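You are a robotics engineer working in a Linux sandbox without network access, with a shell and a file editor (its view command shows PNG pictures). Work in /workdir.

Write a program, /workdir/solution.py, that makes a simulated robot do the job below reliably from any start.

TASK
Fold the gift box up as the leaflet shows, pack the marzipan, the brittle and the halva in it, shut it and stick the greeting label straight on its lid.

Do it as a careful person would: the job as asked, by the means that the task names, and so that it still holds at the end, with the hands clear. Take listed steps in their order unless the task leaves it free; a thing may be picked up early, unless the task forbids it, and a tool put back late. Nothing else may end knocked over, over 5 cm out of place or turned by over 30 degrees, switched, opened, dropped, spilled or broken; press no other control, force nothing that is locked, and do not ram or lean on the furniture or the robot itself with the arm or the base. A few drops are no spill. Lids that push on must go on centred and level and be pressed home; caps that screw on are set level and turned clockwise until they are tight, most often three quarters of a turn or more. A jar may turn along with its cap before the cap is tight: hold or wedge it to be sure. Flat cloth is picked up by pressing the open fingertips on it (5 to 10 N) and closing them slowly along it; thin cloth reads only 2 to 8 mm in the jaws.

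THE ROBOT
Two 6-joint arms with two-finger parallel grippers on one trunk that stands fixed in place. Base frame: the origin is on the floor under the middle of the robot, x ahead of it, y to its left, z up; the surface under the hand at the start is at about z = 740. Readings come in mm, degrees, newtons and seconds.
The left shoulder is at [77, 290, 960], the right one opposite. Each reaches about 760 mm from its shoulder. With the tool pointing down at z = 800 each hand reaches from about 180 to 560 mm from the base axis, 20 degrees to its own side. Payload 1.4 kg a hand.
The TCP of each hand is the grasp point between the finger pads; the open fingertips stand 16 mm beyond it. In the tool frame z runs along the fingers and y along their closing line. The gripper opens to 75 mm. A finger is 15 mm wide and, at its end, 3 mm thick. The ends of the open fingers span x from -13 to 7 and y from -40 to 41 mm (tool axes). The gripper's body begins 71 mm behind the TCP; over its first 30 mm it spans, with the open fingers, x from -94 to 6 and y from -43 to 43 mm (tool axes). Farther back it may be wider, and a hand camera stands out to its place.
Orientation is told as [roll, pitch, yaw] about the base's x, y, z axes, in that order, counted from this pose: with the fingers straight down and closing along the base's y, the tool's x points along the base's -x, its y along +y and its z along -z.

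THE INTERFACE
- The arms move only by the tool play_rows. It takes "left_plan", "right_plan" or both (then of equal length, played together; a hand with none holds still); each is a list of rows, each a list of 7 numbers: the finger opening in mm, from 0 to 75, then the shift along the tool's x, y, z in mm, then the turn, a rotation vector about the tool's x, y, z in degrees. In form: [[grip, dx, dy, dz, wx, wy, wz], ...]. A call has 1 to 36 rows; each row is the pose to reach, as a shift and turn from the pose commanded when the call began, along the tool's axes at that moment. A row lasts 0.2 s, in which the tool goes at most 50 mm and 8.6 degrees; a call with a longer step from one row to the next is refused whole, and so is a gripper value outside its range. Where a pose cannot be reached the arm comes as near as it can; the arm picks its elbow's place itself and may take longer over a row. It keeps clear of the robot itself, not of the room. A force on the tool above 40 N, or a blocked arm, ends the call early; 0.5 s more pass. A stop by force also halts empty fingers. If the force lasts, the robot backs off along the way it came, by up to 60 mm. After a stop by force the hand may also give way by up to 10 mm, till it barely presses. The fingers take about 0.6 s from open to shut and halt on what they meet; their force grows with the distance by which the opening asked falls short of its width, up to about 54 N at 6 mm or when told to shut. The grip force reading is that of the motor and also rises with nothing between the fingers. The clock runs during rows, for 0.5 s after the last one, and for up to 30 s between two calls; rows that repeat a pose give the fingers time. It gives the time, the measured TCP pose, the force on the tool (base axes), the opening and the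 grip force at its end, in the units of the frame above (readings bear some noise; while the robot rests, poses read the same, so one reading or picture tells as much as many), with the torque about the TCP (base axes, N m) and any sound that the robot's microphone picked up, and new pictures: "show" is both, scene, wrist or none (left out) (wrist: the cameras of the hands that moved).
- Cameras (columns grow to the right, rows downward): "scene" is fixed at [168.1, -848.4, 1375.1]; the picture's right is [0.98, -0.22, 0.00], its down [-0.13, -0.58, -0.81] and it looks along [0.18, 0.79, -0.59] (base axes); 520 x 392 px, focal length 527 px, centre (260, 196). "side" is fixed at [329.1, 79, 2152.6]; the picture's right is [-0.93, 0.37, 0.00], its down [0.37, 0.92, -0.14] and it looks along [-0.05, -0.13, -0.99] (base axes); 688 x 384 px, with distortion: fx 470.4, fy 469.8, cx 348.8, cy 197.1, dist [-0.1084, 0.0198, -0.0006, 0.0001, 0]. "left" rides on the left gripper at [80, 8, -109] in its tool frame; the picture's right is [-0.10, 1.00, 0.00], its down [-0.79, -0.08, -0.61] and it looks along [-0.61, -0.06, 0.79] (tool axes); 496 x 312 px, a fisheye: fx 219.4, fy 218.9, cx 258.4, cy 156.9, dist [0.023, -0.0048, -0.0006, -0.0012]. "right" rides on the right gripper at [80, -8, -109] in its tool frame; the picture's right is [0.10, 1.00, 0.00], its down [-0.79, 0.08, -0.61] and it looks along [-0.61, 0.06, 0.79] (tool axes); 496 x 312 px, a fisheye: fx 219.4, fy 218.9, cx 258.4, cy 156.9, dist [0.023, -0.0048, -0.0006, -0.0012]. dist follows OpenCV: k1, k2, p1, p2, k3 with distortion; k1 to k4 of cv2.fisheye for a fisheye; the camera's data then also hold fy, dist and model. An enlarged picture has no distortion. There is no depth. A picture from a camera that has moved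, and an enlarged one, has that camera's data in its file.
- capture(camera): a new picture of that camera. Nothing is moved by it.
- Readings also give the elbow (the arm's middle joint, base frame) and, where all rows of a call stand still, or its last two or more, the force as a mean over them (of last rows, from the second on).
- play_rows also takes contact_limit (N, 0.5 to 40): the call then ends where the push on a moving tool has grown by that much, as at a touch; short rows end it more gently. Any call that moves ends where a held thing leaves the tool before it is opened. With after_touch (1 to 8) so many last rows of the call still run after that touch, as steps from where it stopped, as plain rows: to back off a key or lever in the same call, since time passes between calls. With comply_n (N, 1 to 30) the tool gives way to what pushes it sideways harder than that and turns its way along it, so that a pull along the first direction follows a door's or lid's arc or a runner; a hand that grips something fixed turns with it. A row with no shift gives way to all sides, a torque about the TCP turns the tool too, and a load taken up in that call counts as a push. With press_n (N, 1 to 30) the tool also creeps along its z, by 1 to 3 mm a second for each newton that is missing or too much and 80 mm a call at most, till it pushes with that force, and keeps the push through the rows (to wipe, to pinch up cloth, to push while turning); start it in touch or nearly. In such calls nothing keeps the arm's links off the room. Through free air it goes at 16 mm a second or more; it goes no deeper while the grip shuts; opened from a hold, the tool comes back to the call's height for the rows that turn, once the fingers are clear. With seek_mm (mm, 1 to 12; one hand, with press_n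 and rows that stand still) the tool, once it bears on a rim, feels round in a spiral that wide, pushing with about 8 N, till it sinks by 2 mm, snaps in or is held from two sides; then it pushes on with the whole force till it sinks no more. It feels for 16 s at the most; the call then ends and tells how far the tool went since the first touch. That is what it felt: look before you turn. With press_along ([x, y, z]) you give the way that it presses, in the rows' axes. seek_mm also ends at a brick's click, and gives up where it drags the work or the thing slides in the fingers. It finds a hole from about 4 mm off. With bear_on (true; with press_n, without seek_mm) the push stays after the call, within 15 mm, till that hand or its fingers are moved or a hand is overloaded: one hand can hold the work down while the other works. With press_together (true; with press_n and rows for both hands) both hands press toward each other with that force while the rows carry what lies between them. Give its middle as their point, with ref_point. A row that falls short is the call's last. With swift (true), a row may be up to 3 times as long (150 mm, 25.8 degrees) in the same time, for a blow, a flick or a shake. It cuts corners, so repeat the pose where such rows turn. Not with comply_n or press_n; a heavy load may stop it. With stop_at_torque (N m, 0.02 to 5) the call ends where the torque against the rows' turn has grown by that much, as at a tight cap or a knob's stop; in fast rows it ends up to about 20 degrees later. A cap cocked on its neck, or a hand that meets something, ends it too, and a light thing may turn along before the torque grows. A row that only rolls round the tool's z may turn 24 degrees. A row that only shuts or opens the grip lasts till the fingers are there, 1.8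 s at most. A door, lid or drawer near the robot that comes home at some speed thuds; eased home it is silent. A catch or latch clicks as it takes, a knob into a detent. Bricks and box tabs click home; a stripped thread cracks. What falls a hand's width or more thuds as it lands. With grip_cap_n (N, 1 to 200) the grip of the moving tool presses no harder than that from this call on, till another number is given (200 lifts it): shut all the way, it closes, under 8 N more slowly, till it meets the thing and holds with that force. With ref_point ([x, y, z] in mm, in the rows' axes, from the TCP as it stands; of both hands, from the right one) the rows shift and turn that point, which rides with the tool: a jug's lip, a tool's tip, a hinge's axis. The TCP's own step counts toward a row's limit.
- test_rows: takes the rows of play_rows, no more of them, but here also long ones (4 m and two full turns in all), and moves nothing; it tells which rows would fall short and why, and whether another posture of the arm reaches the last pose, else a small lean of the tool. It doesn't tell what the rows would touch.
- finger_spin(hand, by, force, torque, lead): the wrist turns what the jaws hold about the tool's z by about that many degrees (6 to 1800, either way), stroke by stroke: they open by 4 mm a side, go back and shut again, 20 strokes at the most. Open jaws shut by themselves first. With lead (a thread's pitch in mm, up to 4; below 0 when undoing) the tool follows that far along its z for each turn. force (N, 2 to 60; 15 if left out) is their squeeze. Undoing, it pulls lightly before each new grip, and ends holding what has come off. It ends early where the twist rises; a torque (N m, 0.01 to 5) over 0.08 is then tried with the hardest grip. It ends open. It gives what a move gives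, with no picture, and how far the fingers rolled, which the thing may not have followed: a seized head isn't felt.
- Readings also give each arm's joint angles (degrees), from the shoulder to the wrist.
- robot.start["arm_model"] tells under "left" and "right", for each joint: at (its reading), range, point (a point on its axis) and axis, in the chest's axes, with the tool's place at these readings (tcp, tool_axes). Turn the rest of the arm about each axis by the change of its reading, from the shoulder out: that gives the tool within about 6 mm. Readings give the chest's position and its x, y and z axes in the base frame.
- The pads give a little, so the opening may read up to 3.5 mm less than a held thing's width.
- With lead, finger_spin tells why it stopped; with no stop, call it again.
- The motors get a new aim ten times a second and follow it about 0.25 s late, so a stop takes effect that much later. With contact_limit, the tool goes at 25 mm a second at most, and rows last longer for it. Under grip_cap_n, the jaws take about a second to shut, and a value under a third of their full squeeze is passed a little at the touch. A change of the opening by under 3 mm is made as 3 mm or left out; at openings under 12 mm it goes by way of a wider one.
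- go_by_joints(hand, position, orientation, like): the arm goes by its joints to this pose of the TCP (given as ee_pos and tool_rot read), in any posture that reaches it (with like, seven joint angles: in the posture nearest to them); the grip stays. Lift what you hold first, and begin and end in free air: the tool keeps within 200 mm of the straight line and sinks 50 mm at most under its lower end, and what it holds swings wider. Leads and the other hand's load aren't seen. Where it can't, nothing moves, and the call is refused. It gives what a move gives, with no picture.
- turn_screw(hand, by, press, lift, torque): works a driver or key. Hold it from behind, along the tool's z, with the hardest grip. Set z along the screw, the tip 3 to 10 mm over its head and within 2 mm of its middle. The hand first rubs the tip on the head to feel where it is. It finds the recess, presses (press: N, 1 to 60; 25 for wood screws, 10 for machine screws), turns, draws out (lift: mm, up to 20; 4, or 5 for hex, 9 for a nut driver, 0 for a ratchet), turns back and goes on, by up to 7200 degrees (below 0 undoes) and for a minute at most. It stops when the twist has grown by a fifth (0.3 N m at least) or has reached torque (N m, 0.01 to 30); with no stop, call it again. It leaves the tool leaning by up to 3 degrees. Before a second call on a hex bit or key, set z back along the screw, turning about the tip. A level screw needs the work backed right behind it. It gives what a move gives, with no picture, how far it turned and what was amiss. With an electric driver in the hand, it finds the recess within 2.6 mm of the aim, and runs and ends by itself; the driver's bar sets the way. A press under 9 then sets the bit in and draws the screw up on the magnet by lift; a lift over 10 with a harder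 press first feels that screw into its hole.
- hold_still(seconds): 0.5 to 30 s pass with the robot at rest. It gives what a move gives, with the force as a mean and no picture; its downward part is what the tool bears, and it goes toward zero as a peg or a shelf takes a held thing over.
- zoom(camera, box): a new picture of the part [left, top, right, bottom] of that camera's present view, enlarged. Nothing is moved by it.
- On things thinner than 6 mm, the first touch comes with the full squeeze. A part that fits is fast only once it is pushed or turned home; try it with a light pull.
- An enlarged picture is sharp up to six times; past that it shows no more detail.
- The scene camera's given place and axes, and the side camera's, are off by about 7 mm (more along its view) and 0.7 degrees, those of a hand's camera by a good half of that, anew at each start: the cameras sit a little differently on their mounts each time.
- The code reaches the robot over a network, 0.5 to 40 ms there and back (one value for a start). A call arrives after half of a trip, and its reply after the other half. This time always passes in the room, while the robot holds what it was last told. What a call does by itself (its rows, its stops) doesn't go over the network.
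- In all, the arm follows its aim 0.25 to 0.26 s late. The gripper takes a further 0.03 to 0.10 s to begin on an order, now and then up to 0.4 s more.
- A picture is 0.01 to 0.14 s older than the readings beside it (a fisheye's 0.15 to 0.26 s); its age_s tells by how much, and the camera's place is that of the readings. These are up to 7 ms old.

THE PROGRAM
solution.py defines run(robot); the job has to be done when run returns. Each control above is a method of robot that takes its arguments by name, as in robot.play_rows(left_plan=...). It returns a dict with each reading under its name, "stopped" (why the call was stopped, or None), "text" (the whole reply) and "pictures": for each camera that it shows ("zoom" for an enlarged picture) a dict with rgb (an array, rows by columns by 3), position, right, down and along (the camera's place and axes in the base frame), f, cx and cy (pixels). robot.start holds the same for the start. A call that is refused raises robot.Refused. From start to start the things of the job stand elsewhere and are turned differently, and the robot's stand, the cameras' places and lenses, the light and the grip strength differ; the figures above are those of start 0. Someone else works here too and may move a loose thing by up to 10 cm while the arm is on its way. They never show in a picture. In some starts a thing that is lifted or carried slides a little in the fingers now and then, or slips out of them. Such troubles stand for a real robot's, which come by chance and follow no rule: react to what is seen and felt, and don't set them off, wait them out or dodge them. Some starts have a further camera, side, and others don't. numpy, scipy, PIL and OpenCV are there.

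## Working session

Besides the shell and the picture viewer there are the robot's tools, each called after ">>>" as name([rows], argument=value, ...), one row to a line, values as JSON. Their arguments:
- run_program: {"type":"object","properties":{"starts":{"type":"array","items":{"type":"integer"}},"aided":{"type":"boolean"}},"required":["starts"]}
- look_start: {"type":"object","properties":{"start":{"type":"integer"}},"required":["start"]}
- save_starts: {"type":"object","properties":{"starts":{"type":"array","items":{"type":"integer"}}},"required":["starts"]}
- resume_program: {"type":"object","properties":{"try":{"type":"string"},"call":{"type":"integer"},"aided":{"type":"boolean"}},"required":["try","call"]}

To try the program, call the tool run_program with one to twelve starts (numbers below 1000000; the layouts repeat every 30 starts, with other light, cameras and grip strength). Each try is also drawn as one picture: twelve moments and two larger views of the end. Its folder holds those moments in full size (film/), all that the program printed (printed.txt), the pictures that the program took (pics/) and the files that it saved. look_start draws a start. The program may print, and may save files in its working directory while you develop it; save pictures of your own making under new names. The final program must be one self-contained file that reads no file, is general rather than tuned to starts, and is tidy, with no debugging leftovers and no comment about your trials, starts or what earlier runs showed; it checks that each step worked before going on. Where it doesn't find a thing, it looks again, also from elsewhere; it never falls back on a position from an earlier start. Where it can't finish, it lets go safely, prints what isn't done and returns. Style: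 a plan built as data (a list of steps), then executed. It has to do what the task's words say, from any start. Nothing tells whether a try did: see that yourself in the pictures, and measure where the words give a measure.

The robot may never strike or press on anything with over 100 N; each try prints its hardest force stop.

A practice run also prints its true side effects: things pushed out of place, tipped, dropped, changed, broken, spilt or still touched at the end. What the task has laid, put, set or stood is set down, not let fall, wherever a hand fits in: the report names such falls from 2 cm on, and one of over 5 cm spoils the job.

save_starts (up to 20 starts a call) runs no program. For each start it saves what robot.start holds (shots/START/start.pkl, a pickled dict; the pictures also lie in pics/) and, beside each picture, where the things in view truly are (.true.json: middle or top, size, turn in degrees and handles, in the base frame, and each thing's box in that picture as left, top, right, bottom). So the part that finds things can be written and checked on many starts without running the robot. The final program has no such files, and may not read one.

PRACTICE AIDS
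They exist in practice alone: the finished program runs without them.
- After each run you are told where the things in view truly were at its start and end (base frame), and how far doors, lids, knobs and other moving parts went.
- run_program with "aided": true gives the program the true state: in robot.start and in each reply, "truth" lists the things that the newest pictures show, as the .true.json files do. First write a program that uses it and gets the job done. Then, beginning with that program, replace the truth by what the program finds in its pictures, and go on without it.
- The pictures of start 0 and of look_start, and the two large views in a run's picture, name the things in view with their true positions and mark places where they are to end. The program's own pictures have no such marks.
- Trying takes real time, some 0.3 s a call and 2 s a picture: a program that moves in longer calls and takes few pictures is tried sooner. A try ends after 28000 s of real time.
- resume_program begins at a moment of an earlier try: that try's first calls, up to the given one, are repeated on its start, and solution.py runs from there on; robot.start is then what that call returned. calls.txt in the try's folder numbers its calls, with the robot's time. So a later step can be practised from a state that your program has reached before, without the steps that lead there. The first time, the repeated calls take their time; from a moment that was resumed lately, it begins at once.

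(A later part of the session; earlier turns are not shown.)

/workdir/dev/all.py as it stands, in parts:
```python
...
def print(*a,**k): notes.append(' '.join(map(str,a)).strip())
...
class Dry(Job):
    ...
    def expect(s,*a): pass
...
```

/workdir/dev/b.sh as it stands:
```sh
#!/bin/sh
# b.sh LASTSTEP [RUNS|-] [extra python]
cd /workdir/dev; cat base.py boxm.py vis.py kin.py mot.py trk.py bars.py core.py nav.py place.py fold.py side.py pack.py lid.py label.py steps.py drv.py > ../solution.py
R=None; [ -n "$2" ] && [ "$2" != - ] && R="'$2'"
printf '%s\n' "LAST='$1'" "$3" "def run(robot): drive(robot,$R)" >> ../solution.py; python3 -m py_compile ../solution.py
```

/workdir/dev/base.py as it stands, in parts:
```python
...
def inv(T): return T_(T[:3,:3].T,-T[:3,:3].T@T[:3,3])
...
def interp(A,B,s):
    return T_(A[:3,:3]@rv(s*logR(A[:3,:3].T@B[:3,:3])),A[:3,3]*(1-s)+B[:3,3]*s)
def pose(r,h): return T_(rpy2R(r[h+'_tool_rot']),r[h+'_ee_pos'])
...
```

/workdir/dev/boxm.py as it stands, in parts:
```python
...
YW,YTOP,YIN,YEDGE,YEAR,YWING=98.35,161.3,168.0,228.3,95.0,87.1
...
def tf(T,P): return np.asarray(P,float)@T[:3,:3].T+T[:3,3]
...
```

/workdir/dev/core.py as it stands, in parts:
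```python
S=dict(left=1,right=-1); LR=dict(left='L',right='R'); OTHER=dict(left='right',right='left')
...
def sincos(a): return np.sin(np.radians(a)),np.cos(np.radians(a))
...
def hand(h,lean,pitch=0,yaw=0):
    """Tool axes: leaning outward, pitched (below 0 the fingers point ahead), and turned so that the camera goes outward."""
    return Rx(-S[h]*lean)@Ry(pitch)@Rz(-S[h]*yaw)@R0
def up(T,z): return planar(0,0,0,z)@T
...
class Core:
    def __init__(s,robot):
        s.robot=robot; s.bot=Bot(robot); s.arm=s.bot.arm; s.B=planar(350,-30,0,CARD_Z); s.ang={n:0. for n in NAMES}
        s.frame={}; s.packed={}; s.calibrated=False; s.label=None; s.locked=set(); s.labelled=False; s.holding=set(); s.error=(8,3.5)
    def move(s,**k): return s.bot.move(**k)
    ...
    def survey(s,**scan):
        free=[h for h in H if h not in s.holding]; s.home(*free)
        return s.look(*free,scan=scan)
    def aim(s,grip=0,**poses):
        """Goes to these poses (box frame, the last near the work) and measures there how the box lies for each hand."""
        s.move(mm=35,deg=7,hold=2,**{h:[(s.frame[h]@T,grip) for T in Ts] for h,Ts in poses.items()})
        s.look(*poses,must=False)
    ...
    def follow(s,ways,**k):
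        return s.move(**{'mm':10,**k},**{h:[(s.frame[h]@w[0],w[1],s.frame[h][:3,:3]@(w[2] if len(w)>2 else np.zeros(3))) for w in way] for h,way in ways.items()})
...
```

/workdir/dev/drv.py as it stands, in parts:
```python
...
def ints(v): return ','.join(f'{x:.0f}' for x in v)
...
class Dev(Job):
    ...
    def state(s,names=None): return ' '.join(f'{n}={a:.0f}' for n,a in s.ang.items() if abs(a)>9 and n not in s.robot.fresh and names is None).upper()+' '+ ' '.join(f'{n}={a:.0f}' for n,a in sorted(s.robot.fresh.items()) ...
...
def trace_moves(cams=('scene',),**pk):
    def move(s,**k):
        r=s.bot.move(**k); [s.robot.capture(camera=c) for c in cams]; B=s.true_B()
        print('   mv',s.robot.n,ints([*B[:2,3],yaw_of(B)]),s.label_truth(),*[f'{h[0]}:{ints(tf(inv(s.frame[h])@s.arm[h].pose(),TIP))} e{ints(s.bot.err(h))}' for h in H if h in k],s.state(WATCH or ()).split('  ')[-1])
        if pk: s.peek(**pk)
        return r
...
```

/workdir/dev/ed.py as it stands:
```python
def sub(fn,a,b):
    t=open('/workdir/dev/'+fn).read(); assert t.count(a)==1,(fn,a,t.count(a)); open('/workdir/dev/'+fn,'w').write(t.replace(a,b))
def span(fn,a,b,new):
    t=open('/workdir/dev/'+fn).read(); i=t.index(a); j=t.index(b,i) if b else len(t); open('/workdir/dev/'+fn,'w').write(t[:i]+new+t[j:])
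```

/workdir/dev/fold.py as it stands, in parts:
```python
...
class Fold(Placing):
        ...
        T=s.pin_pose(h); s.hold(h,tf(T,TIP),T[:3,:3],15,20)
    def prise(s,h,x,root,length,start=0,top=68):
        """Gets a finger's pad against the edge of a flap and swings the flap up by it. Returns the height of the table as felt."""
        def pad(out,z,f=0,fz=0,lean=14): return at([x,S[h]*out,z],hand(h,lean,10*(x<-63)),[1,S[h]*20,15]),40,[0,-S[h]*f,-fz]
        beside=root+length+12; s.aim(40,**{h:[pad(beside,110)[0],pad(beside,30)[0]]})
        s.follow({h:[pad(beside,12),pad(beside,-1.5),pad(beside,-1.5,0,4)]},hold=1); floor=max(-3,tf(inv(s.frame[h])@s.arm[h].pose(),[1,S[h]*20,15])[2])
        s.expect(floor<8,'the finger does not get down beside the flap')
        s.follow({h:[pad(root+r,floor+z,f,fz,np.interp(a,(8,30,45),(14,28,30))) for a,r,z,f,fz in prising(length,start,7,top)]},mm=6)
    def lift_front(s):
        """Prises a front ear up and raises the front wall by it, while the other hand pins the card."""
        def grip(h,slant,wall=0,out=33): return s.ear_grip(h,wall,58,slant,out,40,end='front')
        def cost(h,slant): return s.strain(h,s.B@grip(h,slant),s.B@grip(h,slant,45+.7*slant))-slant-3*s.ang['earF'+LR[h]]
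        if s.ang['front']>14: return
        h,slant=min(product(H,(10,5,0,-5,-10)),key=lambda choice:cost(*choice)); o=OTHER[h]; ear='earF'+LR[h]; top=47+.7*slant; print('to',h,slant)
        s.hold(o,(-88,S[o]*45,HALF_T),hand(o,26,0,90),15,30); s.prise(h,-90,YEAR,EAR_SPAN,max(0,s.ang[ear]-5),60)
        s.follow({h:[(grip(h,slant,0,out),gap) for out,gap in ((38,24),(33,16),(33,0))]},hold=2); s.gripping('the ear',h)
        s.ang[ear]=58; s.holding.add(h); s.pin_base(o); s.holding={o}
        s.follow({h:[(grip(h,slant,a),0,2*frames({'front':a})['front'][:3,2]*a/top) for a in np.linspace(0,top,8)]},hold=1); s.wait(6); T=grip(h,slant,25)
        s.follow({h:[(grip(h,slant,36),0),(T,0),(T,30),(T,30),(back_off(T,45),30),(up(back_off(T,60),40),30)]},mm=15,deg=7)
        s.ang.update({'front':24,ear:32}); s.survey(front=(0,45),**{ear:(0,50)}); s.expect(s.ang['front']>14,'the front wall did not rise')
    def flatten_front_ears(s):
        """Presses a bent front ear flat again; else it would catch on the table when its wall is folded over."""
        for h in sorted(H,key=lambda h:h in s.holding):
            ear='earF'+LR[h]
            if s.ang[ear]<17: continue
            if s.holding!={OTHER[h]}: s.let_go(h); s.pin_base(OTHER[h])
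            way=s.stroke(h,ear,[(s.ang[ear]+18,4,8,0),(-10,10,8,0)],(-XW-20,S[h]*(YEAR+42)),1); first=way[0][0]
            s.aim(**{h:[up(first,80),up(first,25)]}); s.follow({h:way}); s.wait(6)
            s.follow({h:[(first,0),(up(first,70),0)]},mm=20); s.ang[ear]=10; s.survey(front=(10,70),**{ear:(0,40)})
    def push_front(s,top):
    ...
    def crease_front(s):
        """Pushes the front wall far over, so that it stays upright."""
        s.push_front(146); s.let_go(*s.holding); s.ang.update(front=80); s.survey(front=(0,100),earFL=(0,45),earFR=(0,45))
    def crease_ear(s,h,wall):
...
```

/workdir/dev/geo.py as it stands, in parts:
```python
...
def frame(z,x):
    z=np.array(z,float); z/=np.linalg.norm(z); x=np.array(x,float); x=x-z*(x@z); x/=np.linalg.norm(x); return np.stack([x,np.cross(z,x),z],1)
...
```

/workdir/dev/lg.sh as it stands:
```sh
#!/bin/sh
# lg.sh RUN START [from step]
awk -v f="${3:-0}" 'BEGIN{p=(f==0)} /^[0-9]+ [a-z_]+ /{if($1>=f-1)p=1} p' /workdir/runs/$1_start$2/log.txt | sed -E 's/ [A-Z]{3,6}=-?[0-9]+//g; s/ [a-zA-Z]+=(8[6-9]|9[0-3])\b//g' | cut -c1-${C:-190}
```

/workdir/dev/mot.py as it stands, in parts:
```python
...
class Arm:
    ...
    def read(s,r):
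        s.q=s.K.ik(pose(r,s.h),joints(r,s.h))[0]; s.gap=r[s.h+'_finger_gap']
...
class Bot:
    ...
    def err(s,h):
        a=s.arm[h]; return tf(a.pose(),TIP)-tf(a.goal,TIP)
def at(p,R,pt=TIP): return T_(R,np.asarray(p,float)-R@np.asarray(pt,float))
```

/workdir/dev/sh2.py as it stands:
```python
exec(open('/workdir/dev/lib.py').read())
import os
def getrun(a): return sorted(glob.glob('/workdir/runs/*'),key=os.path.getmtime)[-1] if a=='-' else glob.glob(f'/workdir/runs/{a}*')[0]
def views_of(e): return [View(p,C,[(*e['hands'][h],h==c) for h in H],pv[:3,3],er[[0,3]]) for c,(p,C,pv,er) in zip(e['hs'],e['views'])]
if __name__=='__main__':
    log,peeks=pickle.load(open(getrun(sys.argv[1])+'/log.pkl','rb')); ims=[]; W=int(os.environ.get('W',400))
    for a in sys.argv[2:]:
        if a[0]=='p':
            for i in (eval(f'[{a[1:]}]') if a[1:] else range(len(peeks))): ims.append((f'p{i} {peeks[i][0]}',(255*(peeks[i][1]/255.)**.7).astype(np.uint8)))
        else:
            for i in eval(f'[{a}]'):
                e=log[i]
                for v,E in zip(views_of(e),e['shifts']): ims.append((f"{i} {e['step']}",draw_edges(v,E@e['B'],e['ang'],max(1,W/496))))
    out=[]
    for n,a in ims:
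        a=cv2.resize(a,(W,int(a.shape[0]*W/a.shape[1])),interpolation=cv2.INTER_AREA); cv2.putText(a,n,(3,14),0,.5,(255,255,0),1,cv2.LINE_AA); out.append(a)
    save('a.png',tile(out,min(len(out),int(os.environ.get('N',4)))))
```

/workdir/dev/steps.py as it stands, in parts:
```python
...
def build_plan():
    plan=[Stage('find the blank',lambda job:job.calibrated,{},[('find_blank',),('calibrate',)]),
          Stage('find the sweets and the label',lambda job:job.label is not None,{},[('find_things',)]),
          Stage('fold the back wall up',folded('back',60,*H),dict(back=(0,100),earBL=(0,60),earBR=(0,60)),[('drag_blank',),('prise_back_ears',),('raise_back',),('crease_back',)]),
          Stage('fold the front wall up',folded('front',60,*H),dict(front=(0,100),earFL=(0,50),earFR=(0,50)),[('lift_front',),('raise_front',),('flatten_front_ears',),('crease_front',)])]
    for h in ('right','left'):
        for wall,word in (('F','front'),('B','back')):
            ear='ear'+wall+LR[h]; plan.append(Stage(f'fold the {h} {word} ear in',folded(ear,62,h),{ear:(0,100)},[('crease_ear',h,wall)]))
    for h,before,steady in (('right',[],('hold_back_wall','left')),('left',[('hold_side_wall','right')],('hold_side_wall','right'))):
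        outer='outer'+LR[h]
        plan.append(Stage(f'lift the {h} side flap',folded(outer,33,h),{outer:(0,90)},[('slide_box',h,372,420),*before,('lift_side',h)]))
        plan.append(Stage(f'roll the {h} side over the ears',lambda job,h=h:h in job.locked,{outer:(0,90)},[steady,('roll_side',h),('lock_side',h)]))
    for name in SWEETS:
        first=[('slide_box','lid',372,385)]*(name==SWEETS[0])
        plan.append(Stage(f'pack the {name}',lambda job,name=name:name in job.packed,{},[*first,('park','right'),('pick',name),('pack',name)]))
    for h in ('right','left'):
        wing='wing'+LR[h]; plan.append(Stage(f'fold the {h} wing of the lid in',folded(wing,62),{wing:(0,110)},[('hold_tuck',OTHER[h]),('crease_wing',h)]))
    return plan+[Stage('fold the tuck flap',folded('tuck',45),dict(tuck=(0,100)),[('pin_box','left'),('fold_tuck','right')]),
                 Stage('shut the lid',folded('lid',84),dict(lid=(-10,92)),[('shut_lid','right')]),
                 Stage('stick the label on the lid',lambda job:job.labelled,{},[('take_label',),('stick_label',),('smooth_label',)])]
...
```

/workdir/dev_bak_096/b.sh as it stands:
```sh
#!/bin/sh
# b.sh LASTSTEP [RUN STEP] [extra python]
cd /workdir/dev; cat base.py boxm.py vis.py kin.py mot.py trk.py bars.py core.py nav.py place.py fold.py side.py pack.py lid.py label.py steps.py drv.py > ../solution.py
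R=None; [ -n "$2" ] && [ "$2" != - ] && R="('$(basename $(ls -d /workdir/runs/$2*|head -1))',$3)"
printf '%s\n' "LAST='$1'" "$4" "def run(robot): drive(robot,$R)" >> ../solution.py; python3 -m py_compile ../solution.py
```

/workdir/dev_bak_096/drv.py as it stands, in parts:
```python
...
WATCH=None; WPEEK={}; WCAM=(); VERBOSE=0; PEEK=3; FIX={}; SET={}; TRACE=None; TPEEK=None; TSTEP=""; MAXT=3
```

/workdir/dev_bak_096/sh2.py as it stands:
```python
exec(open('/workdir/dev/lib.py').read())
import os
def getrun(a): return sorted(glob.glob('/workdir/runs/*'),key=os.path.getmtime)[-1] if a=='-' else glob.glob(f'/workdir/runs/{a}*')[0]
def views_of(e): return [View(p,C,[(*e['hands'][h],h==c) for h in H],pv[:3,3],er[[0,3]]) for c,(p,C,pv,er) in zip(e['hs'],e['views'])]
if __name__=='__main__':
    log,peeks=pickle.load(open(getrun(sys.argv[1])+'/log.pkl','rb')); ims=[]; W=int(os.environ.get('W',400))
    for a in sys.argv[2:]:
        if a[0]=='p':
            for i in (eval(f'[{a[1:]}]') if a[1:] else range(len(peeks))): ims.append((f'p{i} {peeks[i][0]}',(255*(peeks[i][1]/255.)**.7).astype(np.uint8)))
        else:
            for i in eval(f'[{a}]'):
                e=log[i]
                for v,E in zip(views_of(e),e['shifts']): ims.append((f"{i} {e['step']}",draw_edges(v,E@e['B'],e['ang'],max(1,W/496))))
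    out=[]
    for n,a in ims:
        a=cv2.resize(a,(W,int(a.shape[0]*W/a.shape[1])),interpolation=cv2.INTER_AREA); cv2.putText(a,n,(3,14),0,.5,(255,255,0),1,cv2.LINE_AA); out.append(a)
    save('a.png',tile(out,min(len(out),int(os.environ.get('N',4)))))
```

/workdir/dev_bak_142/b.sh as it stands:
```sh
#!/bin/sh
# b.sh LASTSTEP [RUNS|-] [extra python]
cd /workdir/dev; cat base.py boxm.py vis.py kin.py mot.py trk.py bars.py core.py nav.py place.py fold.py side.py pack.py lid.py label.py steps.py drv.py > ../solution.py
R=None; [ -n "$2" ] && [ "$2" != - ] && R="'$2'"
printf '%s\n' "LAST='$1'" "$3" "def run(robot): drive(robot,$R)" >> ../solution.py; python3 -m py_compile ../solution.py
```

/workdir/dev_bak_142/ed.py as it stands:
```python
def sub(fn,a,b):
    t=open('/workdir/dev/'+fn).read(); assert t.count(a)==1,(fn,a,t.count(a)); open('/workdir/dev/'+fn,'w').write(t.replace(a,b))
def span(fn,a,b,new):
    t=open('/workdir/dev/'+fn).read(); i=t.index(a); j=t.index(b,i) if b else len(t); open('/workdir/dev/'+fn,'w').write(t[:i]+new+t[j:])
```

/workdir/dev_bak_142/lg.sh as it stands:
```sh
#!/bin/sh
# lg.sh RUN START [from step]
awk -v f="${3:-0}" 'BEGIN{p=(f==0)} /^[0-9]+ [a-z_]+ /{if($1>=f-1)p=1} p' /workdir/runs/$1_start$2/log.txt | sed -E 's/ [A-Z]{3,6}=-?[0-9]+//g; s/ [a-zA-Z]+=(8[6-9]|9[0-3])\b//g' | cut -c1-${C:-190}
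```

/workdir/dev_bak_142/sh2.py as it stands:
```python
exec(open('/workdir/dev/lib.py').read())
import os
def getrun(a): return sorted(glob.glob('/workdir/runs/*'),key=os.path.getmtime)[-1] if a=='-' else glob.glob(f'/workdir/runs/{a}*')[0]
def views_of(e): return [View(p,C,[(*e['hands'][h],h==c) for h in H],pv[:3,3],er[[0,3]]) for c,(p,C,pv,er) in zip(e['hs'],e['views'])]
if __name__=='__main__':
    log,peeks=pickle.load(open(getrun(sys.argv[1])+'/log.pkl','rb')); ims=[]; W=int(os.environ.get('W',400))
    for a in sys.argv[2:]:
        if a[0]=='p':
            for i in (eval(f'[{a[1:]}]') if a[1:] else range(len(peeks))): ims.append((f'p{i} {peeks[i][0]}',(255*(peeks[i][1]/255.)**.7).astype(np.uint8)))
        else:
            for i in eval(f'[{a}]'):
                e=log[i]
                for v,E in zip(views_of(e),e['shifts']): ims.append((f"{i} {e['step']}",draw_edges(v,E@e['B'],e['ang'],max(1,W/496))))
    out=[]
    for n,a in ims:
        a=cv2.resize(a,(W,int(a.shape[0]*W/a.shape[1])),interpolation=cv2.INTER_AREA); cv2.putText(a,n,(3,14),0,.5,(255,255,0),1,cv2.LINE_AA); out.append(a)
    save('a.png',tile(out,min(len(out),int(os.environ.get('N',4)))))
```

```bash
cd /workdir; cat > /tmp/e.py <<'E'
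exec(open('/workdir/dev/ed.py').read())
sub('drv.py',"""e{ints(s.bot.err(h))}' for h in H if h in k],s.state(WATCH or ()).split('  ')[-1])""","""e{ints(s.bot.err(h))}' for h in H if h in k],*[f'F{ints(s.bot.r[h+"_wrist_force"])}' for h in H],s.state(WATCH or ()).split('  ')[-1])""")
sub('core.py',"s.label=None; s.locked=set()","s.label=None; s.sweets={}; s.locked=set()")
sub('fold.py',"earFL=(0,45),earFR=(0,45))","earFL=(-15,45),earFR=(-15,45))")
sub('steps.py',"dict(front=(0,100),earFL=(0,50),earFR=(0,50))","dict(front=(0,100),earFL=(-15,50),earFR=(-15,50))")
sub('fold.py',"s.survey(front=(10,70),**{ear:(0,40)})","s.survey(front=(10,70),**{ear:(-15,40)})")
E
python3 /tmp/e.py; dev/b.sh lift_front 143 'PEEK=0; MAXT=0; WATCH=("front","earFL","earFR"); trace_moves(("scene",),size=170,at=(-80,0,30))'
```

```text
(no output)
```

>>> resume_program(try="143_start1", call=72, aided=true)

```text
start 1: the program ran to its end; ended at 162 s after 29 calls; force stops 0; side effects: eid box front is still touched; picture: runs/146_start1/film.png
truly, at the start (base frame, mm): gift box middle [379.0, -35.0, 741.0], turned -93.0 degrees; marzipan middle [504.0, 319.0, 757.0], turned -117.0 degrees; gift box inside top [383.0, -35.0, 743.0], turned -93.0 degrees; brittle middle [580.0, 286.0, 756.0], turned -113.0 degrees; halva middle [655.0, 254.0, 757.0], turned -109.0 degrees; greeting label middle [468.0, -422.0, 815.0], turned -89.0 degrees; gift box right front ear middle [281.0, -152.0, 741.0], turned to -0.0 degrees (shut 90.0, open 0.0); gift box front wall middle [286.0, -30.0, 741.0], turned to 0.0 degrees (shut 90.0, open 0.0); gift box right outer wall middle [372.0, -164.0, 741.0], turned to 0.0 degrees (shut 90.0, open 0.0); gift box right wall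 top middle [370.0, -199.0, 741.0], turned to 0.0 degrees (shut 90.0, open 0.0); gift box right inner wall middle [369.0, -233.0, 741.0], turned to 0.0 degrees (shut 90.0, open 0.0); gift box right back ear middle [464.0, -162.0, 741.0], turned to 0.0 degrees (shut 90.0, open 0.0); gift box back wall middle [472.0, -39.0, 741.0], turned to -0.0 degrees (shut 90.0, open 0.0); gift box left front ear middle [294.0, 92.0, 741.0], turned to -0.0 degrees (shut 90.0, open 0.0); gift box left outer wall middle [386.0, 95.0, 741.0], turned to 0.0 degrees (shut 90.0, open 0.0); gift box left wall top middle [387.0, 130.0, 741.0], turned to 0.0 degrees (shut 90.0, open 0.0)
truly, at the end (base frame, mm): gift box middle [409.0, 4.0, 742.0], turned -77.0 degrees; marzipan middle [504.0, 319.0, 757.0], turned -117.0 degrees; gift box inside top [413.0, 5.0, 743.0], turned -77.0 degrees; brittle middle [580.0, 286.0, 756.0], turned -113.0 degrees; halva middle [655.0, 254.0, 757.0], turned -109.0 degrees; greeting label middle [468.0, -422.0, 815.0], turned -89.0 degrees; gift box left front ear middle [293.0, 102.0, 749.0], turned to 15.7 degrees (shut 90.0, open 0.0); gift box front wall middle [318.0, -17.0, 741.0], turned to 0.0 degrees (shut 90.0, open 0.0); gift box right front ear middle [346.0, -136.0, 742.0], turned to 1.3 degrees (shut 90.0, open 0.0); gift box left outer wall middle [380.0, 131.0, 742.0], turned to 0.1 degrees (shut 90.0, open 0.0); gift box left wall top middle [373.0, 165.0, 742.0], turned to 0.9 degrees (shut 90.0, open 0.0); gift box right outer wall middle [438.0, -123.0, 742.0], turned to 0.4 degrees (shut 90.0, open 0.0); gift box left inner wall middle [365.0, 198.0, 743.0], turned to 1.0 degrees (shut 90.0, open 0.0); gift box right wall top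 middle [445.0, -157.0, 742.0], turned to 0.9 degrees (shut 90.0, open 0.0); gift box left back ear middle [446.0, 138.0, 772.0], turned to 5.0 degrees (shut 90.0, open 0.0); gift box back wall middle [475.0, 19.0, 772.0], turned to 77.7 degrees (shut 90.0, open 0.0)
truly, parts that move: gift box right front ear turns from 90 (shut) to 0 (open) degrees: -0 at the start, -0 to 2.8 on the way, 1.3 at the end; gift box front wall turns from 90 (shut) to 0 (open) degrees: 0 at the start, 0 to 1.2 on the way, 0 at the end; gift box right outer wall turns from 90 (shut) to 0 (open) degrees: 0 at the start, 0 to 2.4 on the way, 0.4 at the end; gift box right wall top turns from 90 (shut) to 0 (open) degrees: 0 at the start, 0 to 2.5 on the way, 0.9 at the end; gift box right inner wall turns from 90 (shut) to 0 (open) degrees: 0 at the start, 0 to 0.7 on the way, 0.6 at the end; gift box right back ear turns from 90 (shut) to 0 (open) degrees: 0 at the start, -3.4 to 57.9 on the way, 13.6 at the end; gift box back wall turns from 90 (shut) to 0 (open) degrees: -0 at the start, -0 to 138.3 on the way, 77.7 at the end; gift box left front ear turns from 90 (shut) to 0 (open) degrees: -0 at the start, -0 to 40.8 on the way, 15.7 at the end
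END 8recover 101 ['7lift_front@98']
```

```bash
cd /workdir; cat runs/146_start1/log.txt | cut -c1-170; W=400 N=4 python3 dev/sh2.py 146 p3,4,5,6
```

```text
to left -5
   mv 74 409,5,12 -31,-430,74,-11,0 r:-95,-49,109 e-6,-6,-2 F-6,4,-2 F1,-0,2  earFR=1 front=1
   mv 77 409,5,12 -31,-430,74,-11,0 r:-92,-44,30 e-4,0,-2 F-6,2,-2 F0,1,2  earFL=0 earFR=1 front=1
   mv 81 409,5,12 -31,-430,74,-11,0 r:-93,-47,1 e-5,-3,-1 F-5,3,-2 F1,-2,11  earFL=0 earFR=1 front=0
   mv 84 409,5,12 -31,-430,74,-11,0 r:-96,-47,-1 e-7,-3,-2 F-5,2,-2 F-2,-1,20  earFL=0 earFR=1 front=0
   hold -0.9 -1.9 -2,-1,20
   mv 87 409,5,12 -31,-430,74,-11,0 l:-94,147,32 e-4,2,-2 F-0,-2,3 F-1,-2,20  earFL=0 earFR=1 front=0
   mv 91 409,5,12 -31,-430,74,-11,0 l:-95,149,4 e-6,4,2 F-0,2,13 F-1,-1,20  earFL=0 earFR=1 front=0
   mv 94 410,5,12 -32,-430,74,-11,0 l:-92,119,47 e-5,15,-1 F-4,12,5 F-2,-2,21  earFL=41 earFR=1 front=0
   mv 97 409,4,13 -38,-428,74,-12,0 l:-102,118,20 e-2,6,-7 F-1,2,3 F-3,-3,22  earFL=16 earFR=1 front=0
fold the front wall up: the ear is not in the jaws
```

View /workdir/v/a.png

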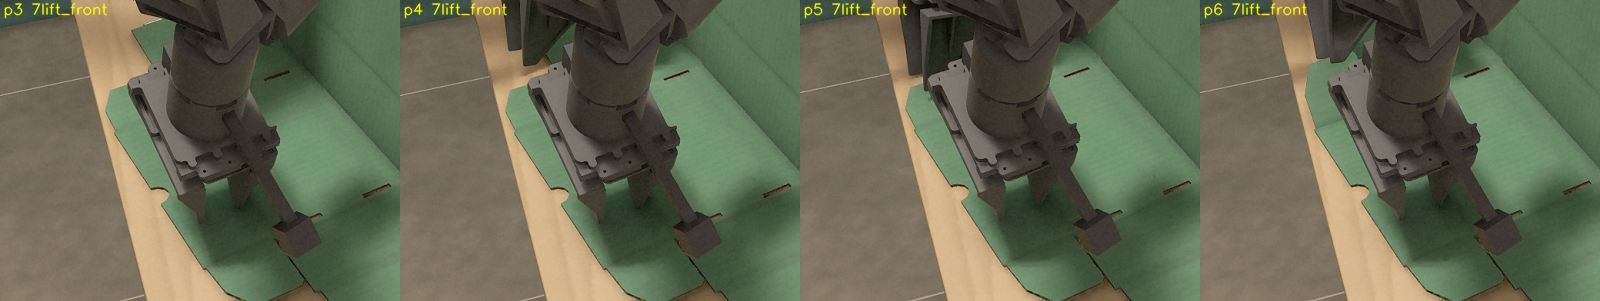

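```bash
cd /workdir; python3 -c "
import json
for t in json.load(open('shots/4/pics/000_scene.true.json')) if 0 else []: print(t)
"; ls shots/4/pics | head; sed -n 84,96p runs/143_start4/calls.txt; W=500 N=3 python3 dev/sh2.py 143_start4 p0
```

```text
000_left.json
000_left.png
000_left.true.json
000_right.json
000_right.png
000_right.true.json
000_scene.json
000_scene.png
000_scene.true.json
000_side.json
84 165.9 s capture
85 168.2 s play_rows
86 173.1 s play_rows
87 176.1 s play_rows
88 178.0 s play_rows
89 180.3 s play_rows
90 180.3 s capture
91 182.7 s play_rows
92 184.1 s play_rows
93 187.8 s play_rows
94 187.8 s zoom
95 187.8 s capture
96 187.8 s capture
```

View /workdir/v/a.png

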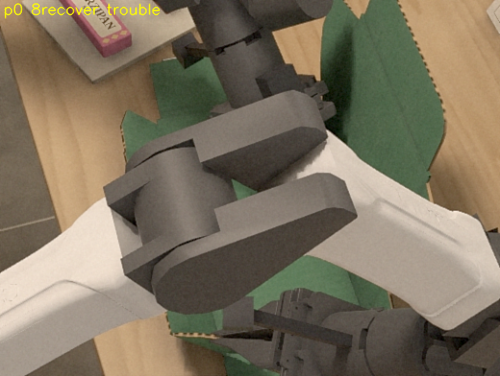

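```bash
cd /workdir; cat > /tmp/e.py <<'E'
exec(open('/workdir/dev/ed.py').read())
span('fold.py',"    def prise(s,h,x,root,length","    def lift_front",'''    def prise_front_ear(s,h):
        """Bends a front ear up a little by its edge, then gets a finger's pad well under that edge and swings the ear up."""
        def pad(out,z,f=0,fz=0,lean=14): return at([-90,S[h]*(YEAR+out),z],hand(h,lean,10),[1,S[h]*20,15]),40,[0,-S[h]*f,-fz]
        def edge(a,below,f=0,lean=14): return pad(EAR_SPAN*sincos(a)[1]-2*(f>0),floor+EAR_SPAN*sincos(a)[0]-below,f,0,lean)
        beside=EAR_SPAN+12; start=s.ang['earF'+LR[h]]; s.aim(40,**{h:[pad(beside,110)[0],pad(beside,30)[0]]})
        s.follow({h:[pad(beside,12),pad(beside,-1.5),pad(beside,-1.5,0,4)]},hold=1); floor=max(-3,tf(inv(s.frame[h])@s.arm[h].pose(),[1,S[h]*20,15])[2])
        s.expect(floor<8,'the finger does not get down beside the ear')
        if start<12:
            way=[pad(EAR_SPAN-2,floor,f,fz) for f,fz in ((0,4),(7,4),(7,4),(7,0))]+[edge(a,1,7*(1-a/70)) for a in (6,12,20,30,40)]
            s.follow({h:way+way[-1:]*10+[pad(50,floor+28),pad(beside,floor+20),pad(beside,floor+3)]},mm=6); start=16
        s.follow({h:[pad(EAR_SPAN+6,floor+3)]+[edge(a,max(14,EAR_SPAN*sincos(start)[0]-3),0,np.interp(a,(20,58),(14,28))) for a in np.linspace(start+6,58,5)]},mm=8,hold=1)
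''')
sub('fold.py',"s.prise(h,-90,YEAR,EAR_SPAN,max(0,s.ang[ear]-5),60)","s.prise_front_ear(h)")
E
python3 /tmp/e.py; grep -n "def lift_front" dev/fold.py | head; dev/b.sh lift_front 143 'PEEK=0; MAXT=0; WATCH=("front","earFL","earFR"); trace_moves(("scene",))'
```

```text
112:    def lift_front(s):
```

>>> resume_program(try="143_start1", call=72, aided=true)

```text
start 1: the program ran to its end; ended at 193 s after 37 calls; force stops 0; side effects: eid box is still touched; picture: runs/147_start1/film.png
truly, at the start (base frame, mm): gift box middle [379.0, -35.0, 741.0], turned -93.0 degrees; marzipan middle [504.0, 319.0, 757.0], turned -117.0 degrees; gift box inside top [383.0, -35.0, 743.0], turned -93.0 degrees; brittle middle [580.0, 286.0, 756.0], turned -113.0 degrees; halva middle [655.0, 254.0, 757.0], turned -109.0 degrees; greeting label middle [468.0, -422.0, 815.0], turned -89.0 degrees; gift box right front ear middle [281.0, -152.0, 741.0], turned to -0.0 degrees (shut 90.0, open 0.0); gift box front wall middle [286.0, -30.0, 741.0], turned to 0.0 degrees (shut 90.0, open 0.0); gift box right outer wall middle [372.0, -164.0, 741.0], turned to 0.0 degrees (shut 90.0, open 0.0); gift box right wall top middle [370.0, -199.0, 741.0], turned to 0.0 degrees (shut 90.0, open 0.0); gift box right inner wall middle [369.0, -233.0, 741.0], turned to 0.0 degrees (shut 90.0, open 0.0); gift box right back ear middle [464.0, -162.0, 741.0], turned to 0.0 degrees (shut 90.0, open 0.0); gift box back wall middle [472.0, -39.0, 741.0], turned to -0.0 degrees (shut 90.0, open 0.0); gift box left front ear middle [294.0, 92.0, 741.0], turned to -0.0 degrees (shut 90.0, open 0.0); gift box left outer wall middle [386.0, 95.0, 741.0], turned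 to 0.0 degrees (shut 90.0, open 0.0); gift box left wall top middle [387.0, 130.0, 741.0], turned to 0.0 degrees (shut 90.0, open 0.0)
truly, at the end (base frame, mm): gift box middle [412.0, -2.0, 741.0], turned -78.0 degrees; marzipan middle [504.0, 319.0, 757.0], turned -117.0 degrees; gift box inside top [416.0, -1.0, 743.0], turned -78.0 degrees; brittle middle [580.0, 286.0, 756.0], turned -113.0 degrees; halva middle [655.0, 254.0, 757.0], turned -109.0 degrees; greeting label middle [468.0, -422.0, 815.0], turned -89.0 degrees; gift box back wall middle [478.0, 13.0, 772.0], turned to 77.9 degrees (shut 90.0, open 0.0); gift box right outer wall middle [439.0, -129.0, 741.0], turned to 0.0 degrees (shut 90.0, open 0.0); gift box right back ear middle [497.0, -108.0, 772.0], turned to 13.6 degrees (shut 90.0, open 0.0); gift box right wall top middle [446.0, -163.0, 742.0], turned to 1.0 degrees (shut 90.0, open 0.0); gift box front wall middle [323.0, -21.0, 753.0], turned to 21.3 degrees (shut 90.0, open 0.0); gift box right front ear middle [350.0, -140.0, 753.0], turned to 1.1 degrees (shut 90.0, open 0.0); gift box lid middle [497.0, 17.0, 862.0], turned to -0.0 degrees (shut 90.0, open 0.0); gift box right lid wing middle [521.0, -91.0, 863.0], turned to -0.4 degrees (shut 90.0, open 0.0); gift box right inner wall middle [454.0, -196.0, 742.0], turned to 0.6 degrees (shut 90.0, open 0.0); gift box left lid wing middle [474.0, 125.0, 863.0], turned to -0.1 degrees (shut 90.0, open 0.0)
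truly, parts that move: gift box right front ear turns from 90 (shut) to 0 (open) degrees: -0 at the start, -0 to 1.2 on the way, 1.1 at the end; gift box front wall turns from 90 (shut) to 0 (open) degrees: 0 at the start, 0 to 42.3 on the way, 21.3 at the end; gift box right outer wall turns from 90 (shut) to 0 (open) degrees: 0 at the start, 0 to 0 on the way, 0 at the end; gift box right wall top turns from 90 (shut) to 0 (open) degrees: 0 at the start, 0 to 1.1 on the way, 1 at the end; gift box right inner wall turns from 90 (shut) to 0 (open) degrees: 0 at the start, 0 to 0.6 on the way, 0.6 at the end; gift box right back ear turns from 90 (shut) to 0 (open) degrees: 0 at the start, 0 to 13.7 on the way, 13.6 at the end; gift box back wall turns from 90 (shut) to 0 (open) degrees: -0 at the start, -0 to 78.6 on the way, 77.9 at the end; gift box left front ear turns from 90 (shut) to 0 (open) degrees: -0 at the start, -0 to 57 on the way, 31.2 at the end
END 7lift_front 109 []
```

```bash
cd /workdir; cat runs/147_start1/log.txt | cut -c1-170 | sed -E 's/ -?[0-9]+,-?[0-9]+,74,-?[0-9]+,0//' | tail -n +7
```

```text
   mv 83 409,5,12 l:-93,146,32 e-3,1,-2 F0,0,2 F-2,-1,21  earFL=0 earFR=1 front=0
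   mv 86 409,5,12 l:-96,149,5 e-6,3,2 F2,3,10 F-2,-1,21  earFL=0 earFR=1 front=0
   mv 88 410,5,12 l:-96,147,6 e-6,2,-2 F0,-0,4 F-2,-2,22  earFL=14 earFR=1 front=0
   mv 90 410,5,12 l:-93,117,38 e-5,9,-6 F5,-1,-2 F-2,-1,21  earFL=41 earFR=1 front=0
   mv 92 409,5,12 l:-106,116,34 e-5,3,7 F-2,9,12 F-2,-1,22  earFL=57 earFR=1 front=0
   mv 94 411,-2,12 r:-83,-43,32 e5,0,1 F-2,4,8 F-0,0,-3  earFL=56 earFR=1 front=-0
   mv 96 411,-2,12 r:26,-47,30 e-2,-2,-1 F-1,4,7 F-5,-2,2  earFL=56
   mv 99 411,-2,12 r:20,-46,2 e-7,-2,0 F-2,4,8 F-2,-1,13  earFL=56 earFR=1 front=-0
   mv 101 411,-2,12 r:19,-46,-1 e-9,-2,-3 F-1,3,8 F-6,-3,23  earFL=56 earFR=1 front=-0
   hold 0.1 -2.7 -6,-3,23
   mv 103 411,-2,12 l:-69,111,53 e3,0,6 F-8,-1,4 F-6,-3,22  earFL=57 earFR=1 front=42
   mv 106 412,-2,12 l:-58,143,124 e2,-1,-2 F-0,-2,-2 F-5,-2,23  earFL=31 earFR=1 front=21
   mv 108 412,-2,12 l:-25,164,183 e-2,1,-2 F5,-2,2 F-6,-3,23  earFR=1 front=21
7 lift_front @ 109 412,-2,12,0 EARFL=31 back=78 earBR=14 front=21
```

```bash
cd /workdir; cat > /tmp/e.py <<'E'
exec(open('/workdir/dev/ed.py').read())
sub('fold.py',"return pad(EAR_SPAN*sincos(a)[1]-2*(f>0),floor+EAR_SPAN*sincos(a)[0]-below,f,0,lean)","return pad(EAR_SPAN*sincos(a)[1]-2-below*lean/80,floor+EAR_SPAN*sincos(a)[0]-below,f,0,lean)")
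sub('fold.py',"EAR_SPAN*sincos(start)[0]-3),0,np.interp(a,(20,58),(14,28)))","EAR_SPAN*sincos(start)[0]-3),1.5,np.interp(a,(20,58),(14,30)))")
sub('fold.py',"((38,24),(33,16),(33,0))]},hold=2)","((38,26),(33,18),(33,18),(33,0))]},hold=2)")
E
python3 /tmp/e.py; C=200 dev/lg.sh 143 3 16 | head -30; C=200 dev/lg.sh 143 4 16 | head -40
```

```text
15 crease_ear left F @ 171 412,-78,6,0 back=71 earFL=85 front=80
   hold 0.5 -1.6 -6,-2,19
16 crease_ear left B @ 183 413,-77,6,0  back=68 earFL=79 front=79
   to 392,-80,20
17 slide_box right @ 196 394,-73,22,0 earFL=79
   hold 0.5 -1.5 -3,1,22
   HITCH stopped in row 6 (left hand): the force on the tool passed its limit at 40 N (the readings are from after the  426,-213,842
lift the right side flap: stopped in row 6 (left hand): the force on the tool passed its limit at 40 N (the readings are from after the stop); the commanded pose is now the measured one
  look#38 lr 1078 0.80 d-3,-10,-3 innerR=48(5)(43)
19 recover @ 222 393,-73,22,0 earFL=79 innerR=5 outerR=43 topR=22
  look#39 l 402 0.72 d-7,-14,-3 innerR=50(5)
20 hold_back_wall left @ 226 390,-74,23,0 earFL=78 front=77 innerR=5
   gap 8.0
21 roll_side right @ 230 391,-73,24,0 earFL=74 innerR=123 topR=56
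   HITCH row 4 (row 4: the arm would meet the robot's body; short by 5.0 mm and 6.0 degrees) 317,31,760
   hold -8.1 -6.3 -2,3,19
   press 15 -10,-1,17 -9,-2,-2
   press 19 -11,-0,21 -5,-1,-4
   press 23 -13,-1,22 12,-1,-8
   press 27 -12,-0,24 33,1,-14
   press 30 -14,-1,27 57,4,-20
roll the right side over the ears: the tabs did not click
  look#41 lr 1150 0.82 d-6,-7,-3 innerR=97(72)
23 recover @ 257 384,-89,24,0 earBR=85 earFL=75 earFR=85 innerR=72 outerR=51 topR=40
  look#42 l 588 0.81 d-3,-12,-2 innerR=98(72)
24 hold_back_wall left @ 261 383,-88,25,0 earFL=75 front=80 innerR=72
   HITCH stopped in row 23 (right hand): the held thing left the tool; the commanded pose is now the measured one 404,-187,778
   gap 8.4
25 roll_side right @ 266 381,-87,24,0 earFL=75 innerR=122 topR=57
   HITCH row 4 (row 4: the arm would meet the robot's body; short by 5.0 mm and 5.0 degrees) 318,23,760
15 crease_ear left F @ 177 439,-110,-2,0 back=71 earFR=85 front=81
   hold 0.1 -1.5 -4,-1,19
16 crease_ear left B @ 189 439,-110,-2,0 back=68 earFR=85 front=82
   to 382,-140,-10
17 slide_box right @ 202 388,-145,-10,0 earFR=85
   hold -1.0 -3.4 -6,4,20
18 lift_side right @ 217 388,-145,-10,0 back=68 earFR=85 front=85 innerR=8 outerR=41 topR=18
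19 hold_back_wall left @ 222 387,-145,-8,0 innerR=8 topR=18
   gap 8.4
20 roll_side right @ 226 387,-142,-9,0 innerR=112 topR=68
   hold -2.3 -3.2 -4,5,23
   press 15 -4,4,18 -5,1,-2
   press 19 -6,5,19 -4,2,-3
   press 23 -9,6,23 4,-0,-6
   press 27 -11,5,27 13,-3,-12
   press 30 -12,5,32 14,-3,-12
roll the right side over the ears: the tabs did not click
  look#39 lr 1083 0.81 d-4,2,0 innerR=97(66)
22 recover @ 252 396,-155,-6,0 earBR=85 earFR=85 innerR=66 outerR=52 topR=47
  look#40 l 587 0.81 d-4,0,0 innerR=98(66)
23 hold_back_wall left @ 256 396,-155,-4,0 front=83
   gap 8.4
24 roll_side right @ 260 393,-156,-6,0 innerR=112 topR=68
   hold -2.0 -3.4 -3,4,23
   press 15 -7,3,18 -6,-0,-2
   press 19 -10,4,20 0,-0,-4
   press 23 -10,4,23 11,-1,-7
   press 27 -12,4,28 21,-2,-12
   press 30 -12,4,31 23,-3,-13
roll the right side over the ears: the tabs did not click
26 recover @ 286 411,-171,-1,0 innerR=107 topR=70
27 hold_back_wall left @ 290 413,-171,3,0 front=83
   gap 8.4
28 roll_side right @ 294 411,-170,1,0 innerR=112 topR=68
   hold -2.5 -3.7 -3,5,22
   press 15 -5,4,16 -3,2,-6
   press 19 -8,4,20 4,1,-9
   press 23 -10,5,23 13,-1,-11
   press 27 -11,5,27 21,-3,-17
   press 30 -10,4,24 38,-2,-19
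```

```bash
cd /workdir; grep -h "press\|lock_side\|roll_side" runs/1[0-4]*/log.txt | grep -B4 "lock_side" | sed -E 's/ [A-Z]{3,6}=-?[0-9]+//g; s/ (ear|wing|lid|tuck|back|front)[a-zA-Z]*=-?[0-9]+//g' | cut -c1-110 | tail -32; dev/b.sh lock_side 143 'PEEK=0; MAXT=0; WATCH=("outerR","topR","innerR"); trace_moves(("scene","left"))
_p=Bot.press
def pp(s,h,f):
    _p(s,h,f); D=JOB[0]; [D.robot.capture(camera=c) for c in ("scene","left")]; print("      ",D.state(WATCH), ints(logR(s.arm[h].pose()[:3,:3]@s.arm[h].goal[:3,:3].T))); D.peek(str(f),size=90,at=(0,-95,45))
Bot.press=pp
JOB=[]
_l=Sides.lock_side
def ll(s,h): JOB.append(s); _l(s,h)
Sides.lock_side=ll'
```

```text
   press 19 -10,1,20 -7,-0,-4
   press 23 -13,0,22 1,-1,-8
17 lock_side right @ 210 417,-20,4,0 innerR=92 outerR=90 topR=88
29 roll_side left @ 270 438,-78,10,0 innerL=109 innerR=95 outerL=90 outerR=90 topL=71 topR=85
30 lock_side left @ 285 439,-75,10,0 innerL=98 innerR=96 outerL=90 outerR=90 topL=82 topR=84
16 roll_side right @ 198 392,-71,23,0 innerR=111 outerR=90 topR=69
   press 15 -9,-0,17 -7,-1,-4
17 lock_side right @ 216 399,-75,24,0 innerR=99 outerR=90 topR=80
23 roll_side left @ 262 373,-104,1,0 innerL=110 innerR=101 outerL=90 outerR=90 topL=71 topR=80
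24 lock_side left @ 277 371,-97,2,0 innerL=96 innerR=100 outerL=90 outerR=90 topL=84 topR=79
20 roll_side right @ 222 359,39,-15,0 innerR=124 outerR=90 topR=56
   press 15 -2,3,16 -0,1,-1
   press 19 -4,3,20 0,1,-3
   press 23 -7,4,24 1,1,-6
21 lock_side right @ 241 348,21,-18,0 innerR=92 outerR=90 topR=88
26 roll_side left @ 273 358,-46,0,0 innerL=108 innerR=94 outerL=90 outerR=90 topL=72 topR=87
27 lock_side left @ 288 356,-40,0,0 innerL=96 innerR=94 outerL=90 outerR=90 topL=83 topR=86
19 roll_side right @ 213 367,-24,-9,0 innerR=122 outerR=90 topR=58
   press 15 -5,3,16 -1,-0,-4
   press 19 -8,3,21 -1,-0,-5
   press 23 -10,4,23 3,-1,-9
20 lock_side right @ 233 365,-37,-9,0 innerR=93 outerR=90 topR=86
25 roll_side left @ 263 364,-1,-1,0 innerL=109 innerR=95 outerL=90 outerR=90 topL=71 topR=85
26 lock_side left @ 279 365,0,0,0 innerL=97 innerR=95 outerL=90 outerR=90 topL=83 topR=84
--
18 roll_side right @ 199 388,41,-18,0 innerR=118 outerR=90 topR=62
   press 15 -6,0,16 -6,-2,2
   press 19 -8,2,20 -5,-1,-0
   press 23 -9,3,23 -4,-1,-3
19 lock_side right @ 219 386,30,-17,0 innerR=91 outerR=90 topR=88
24 roll_side left @ 249 361,-45,0,0 innerL=106 innerR=93 outerL=90 outerR=90 topL=75 topR=87
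25 lock_side left @ 265 361,-38,0,0 innerL=92 innerR=93 outerL=90 outerR=90 topL=87 topR=86
```

>>> resume_program(try="143_start4", call=226, aided=true)

```text
start 4: the program ran to its end; ended at 544 s after 52 calls; force stops 1, the hardest at 40 N; side effects: eid box right roll is still touched; eid box left side is still touched; eid box front is still touched; picture: runs/148_start4/film.png
truly, at the start (base frame, mm): gift box middle [397.0, -82.0, 741.0], turned -120.0 degrees; marzipan middle [347.0, 191.0, 757.0], turned -75.0 degrees; gift box inside top [401.0, -84.0, 743.0], turned -120.0 degrees; brittle middle [425.0, 217.0, 756.0], turned -71.0 degrees; halva middle [503.0, 244.0, 757.0], turned -67.0 degrees; greeting label middle [511.0, -388.0, 815.0], turned -97.0 degrees; sweets board middle [425.0, 217.0, 744.0], turned -71.0 degrees; gift box left front ear middle [380.0, 70.0, 741.0], turned to -0.0 degrees (shut 90.0, open 0.0); gift box left inner wall middle [498.0, 90.0, 741.0], turned to 0.0 degrees (shut 90.0, open 0.0); gift box left wall top middle [480.0, 60.0, 741.0], turned to 0.0 degrees (shut 90.0, open 0.0); gift box left outer wall middle [463.0, 30.0, 741.0], turned to 0.0 degrees (shut 90.0, open 0.0); gift box front wall middle [317.0, -35.0, 741.0], turned to 0.0 degrees (shut 90.0, open 0.0); gift box right inner wall middle [297.0, -254.0, 741.0], turned to 0.0 degrees (shut 90.0, open 0.0); gift box left back ear middle [538.0, -23.0, 741.0], turned to 0.0 degrees (shut 90.0, open 0.0); gift box right wall top middle [314.0, -224.0, 741.0], turned to 0.0 degrees (shut 90.0, open 0.0); label feeder middle [551.0, -392.0, 777.0], turned -97.0 degrees
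truly, at the end (base frame, mm): gift box middle [401.0, -158.0, 741.0], turned -93.0 degrees; marzipan middle [347.0, 191.0, 757.0], turned -75.0 degrees; gift box inside top [405.0, -158.0, 743.0], turned -93.0 degrees; brittle middle [425.0, 217.0, 756.0], turned -71.0 degrees; halva middle [503.0, 244.0, 757.0], turned -67.0 degrees; greeting label middle [510.0, -388.0, 815.0], turned -97.0 degrees; gift box right wall top middle [396.0, -253.0, 806.0], turned to 69.8 degrees (shut 90.0, open 0.0); gift box left outer wall middle [408.0, -28.0, 741.0], turned to -0.0 degrees (shut 90.0, open 0.0); gift box right inner wall middle [396.0, -248.0, 776.0], turned to 108.1 degrees (shut 90.0, open 0.0); gift box left wall top middle [410.0, 7.0, 742.0], turned to 0.7 degrees (shut 90.0, open 0.0); gift box right outer wall middle [396.0, -256.0, 773.0], turned to 89.8 degrees (shut 90.0, open 0.0); gift box right back ear middle [433.0, -255.0, 774.0], turned to 89.5 degrees (shut 90.0, open 0.0); gift box left front ear middle [369.0, -60.0, 775.0], turned to 87.5 degrees (shut 90.0, open 0.0); gift box right front ear middle [358.0, -250.0, 775.0], turned to 89.7 degrees (shut 90.0, open 0.0); gift box left inner wall middle [412.0, 41.0, 742.0], turned to 0.3 degrees (shut 90.0, open 0.0); gift box left back ear middle [443.0, -64.0, 774.0], turned to 88.4 degrees (shut 90.0, open 0.0)
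truly, parts that move: gift box left front ear turns from 90 (shut) to 0 (open) degrees: -0 at the start, -25.1 to 150.9 on the way, 87.5 at the end; gift box left inner wall turns from 90 (shut) to 0 (open) degrees: 0 at the start, 0 to 0.4 on the way, 0.3 at the end; gift box left wall top turns from 90 (shut) to 0 (open) degrees: 0 at the start, 0 to 1.4 on the way, 0.7 at the end; gift box left outer wall turns from 90 (shut) to 0 (open) degrees: 0 at the start, -0.1 to 6.4 on the way, -0 at the end; gift box front wall turns from 90 (shut) to 0 (open) degrees: 0 at the start, 0 to 145.4 on the way, 84.9 at the end; gift box right inner wall turns from 90 (shut) to 0 (open) degrees: 0 at the start, 0 to 111.9 on the way, 108.1 at the end; gift box left back ear turns from 90 (shut) to 0 (open) degrees: 0 at the start, -3.2 to 150.3 on the way, 88.4 at the end; gift box right wall top turns from 90 (shut) to 0 (open) degrees: 0 at the start, 0 to 91.7 on the way, 69.8 at the end
END 22recover 278 ['21lock_side@275']
```

```bash
cd /workdir; cat runs/148_start4/log.txt | cut -c1-170 | sed -E 's/ -?[0-9]+,-?[0-9]+,74,-?[0-9]+,0//'; W=400 N=4 python3 dev/sh2.py 148 p0,2,3,4
```

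```text
   mv 229 385,-145,-10 r:-12,-92,40 e-2,4,-2 F0,-1,6 F6,1,-0  innerR=111 outerR=90 topR=69
   mv 232 385,-145,-10 r:-12,-93,39 e-3,2,-3 F1,-2,6 F-1,2,-1  innerR=111 outerR=90 topR=69
   mv 235 383,-147,-10 l:-18,92,128 e2,-5,2 F-1,1,-3 F-1,1,1  innerR=110 outerR=90 topR=70
   mv 238 383,-147,-10 l:-9,142,105 e2,7,-6 F1,-0,2 F-0,1,0  innerR=110 outerR=90 topR=70
   mv 241 383,-147,-10 l:-12,136,26 e-2,2,-5 F0,-1,2 F0,1,0  innerR=110 outerR=90 topR=70
   mv 245 384,-148,-9 l:-15,138,-0 e-5,3,-2 F-2,1,12 F0,0,-0  innerR=111 outerR=90 topR=69
   mv 248 384,-148,-9 l:-17,138,-3 e-7,4,-3 F-5,5,24 F-1,0,-0  innerR=111 outerR=90 topR=69
   hold -1.6 -3.0 -5,5,24
   mv 251 384,-148,-9 r:15,-90,50 e-3,-1,-0 F-4,4,23 F-3,3,6  innerR=108 outerR=90 topR=70
   mv 254 384,-148,-9 r:13,-88,47 e-4,2,-2 F-2,3,23 F-7,2,16  innerR=108 outerR=90 topR=70
        innerR=108 outerR=90 topR=70 -0,0,-0
   press 15 -8,2,16 -4,1,-2
        innerR=108 outerR=90 topR=70 -2,-1,-0
   press 19 -9,4,20 1,1,-5
        innerR=108 outerR=90 topR=70 -4,-3,-0
   press 23 -10,5,22 8,-0,-7
        innerR=108 outerR=90 topR=70 -6,-7,-1
   press 27 -10,5,26 22,-1,-12
        innerR=108 outerR=90 topR=70 -6,-10,-2
   press 30 -1,-0,5 33,-2,-6
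roll the right side over the ears: the tabs did not click
```

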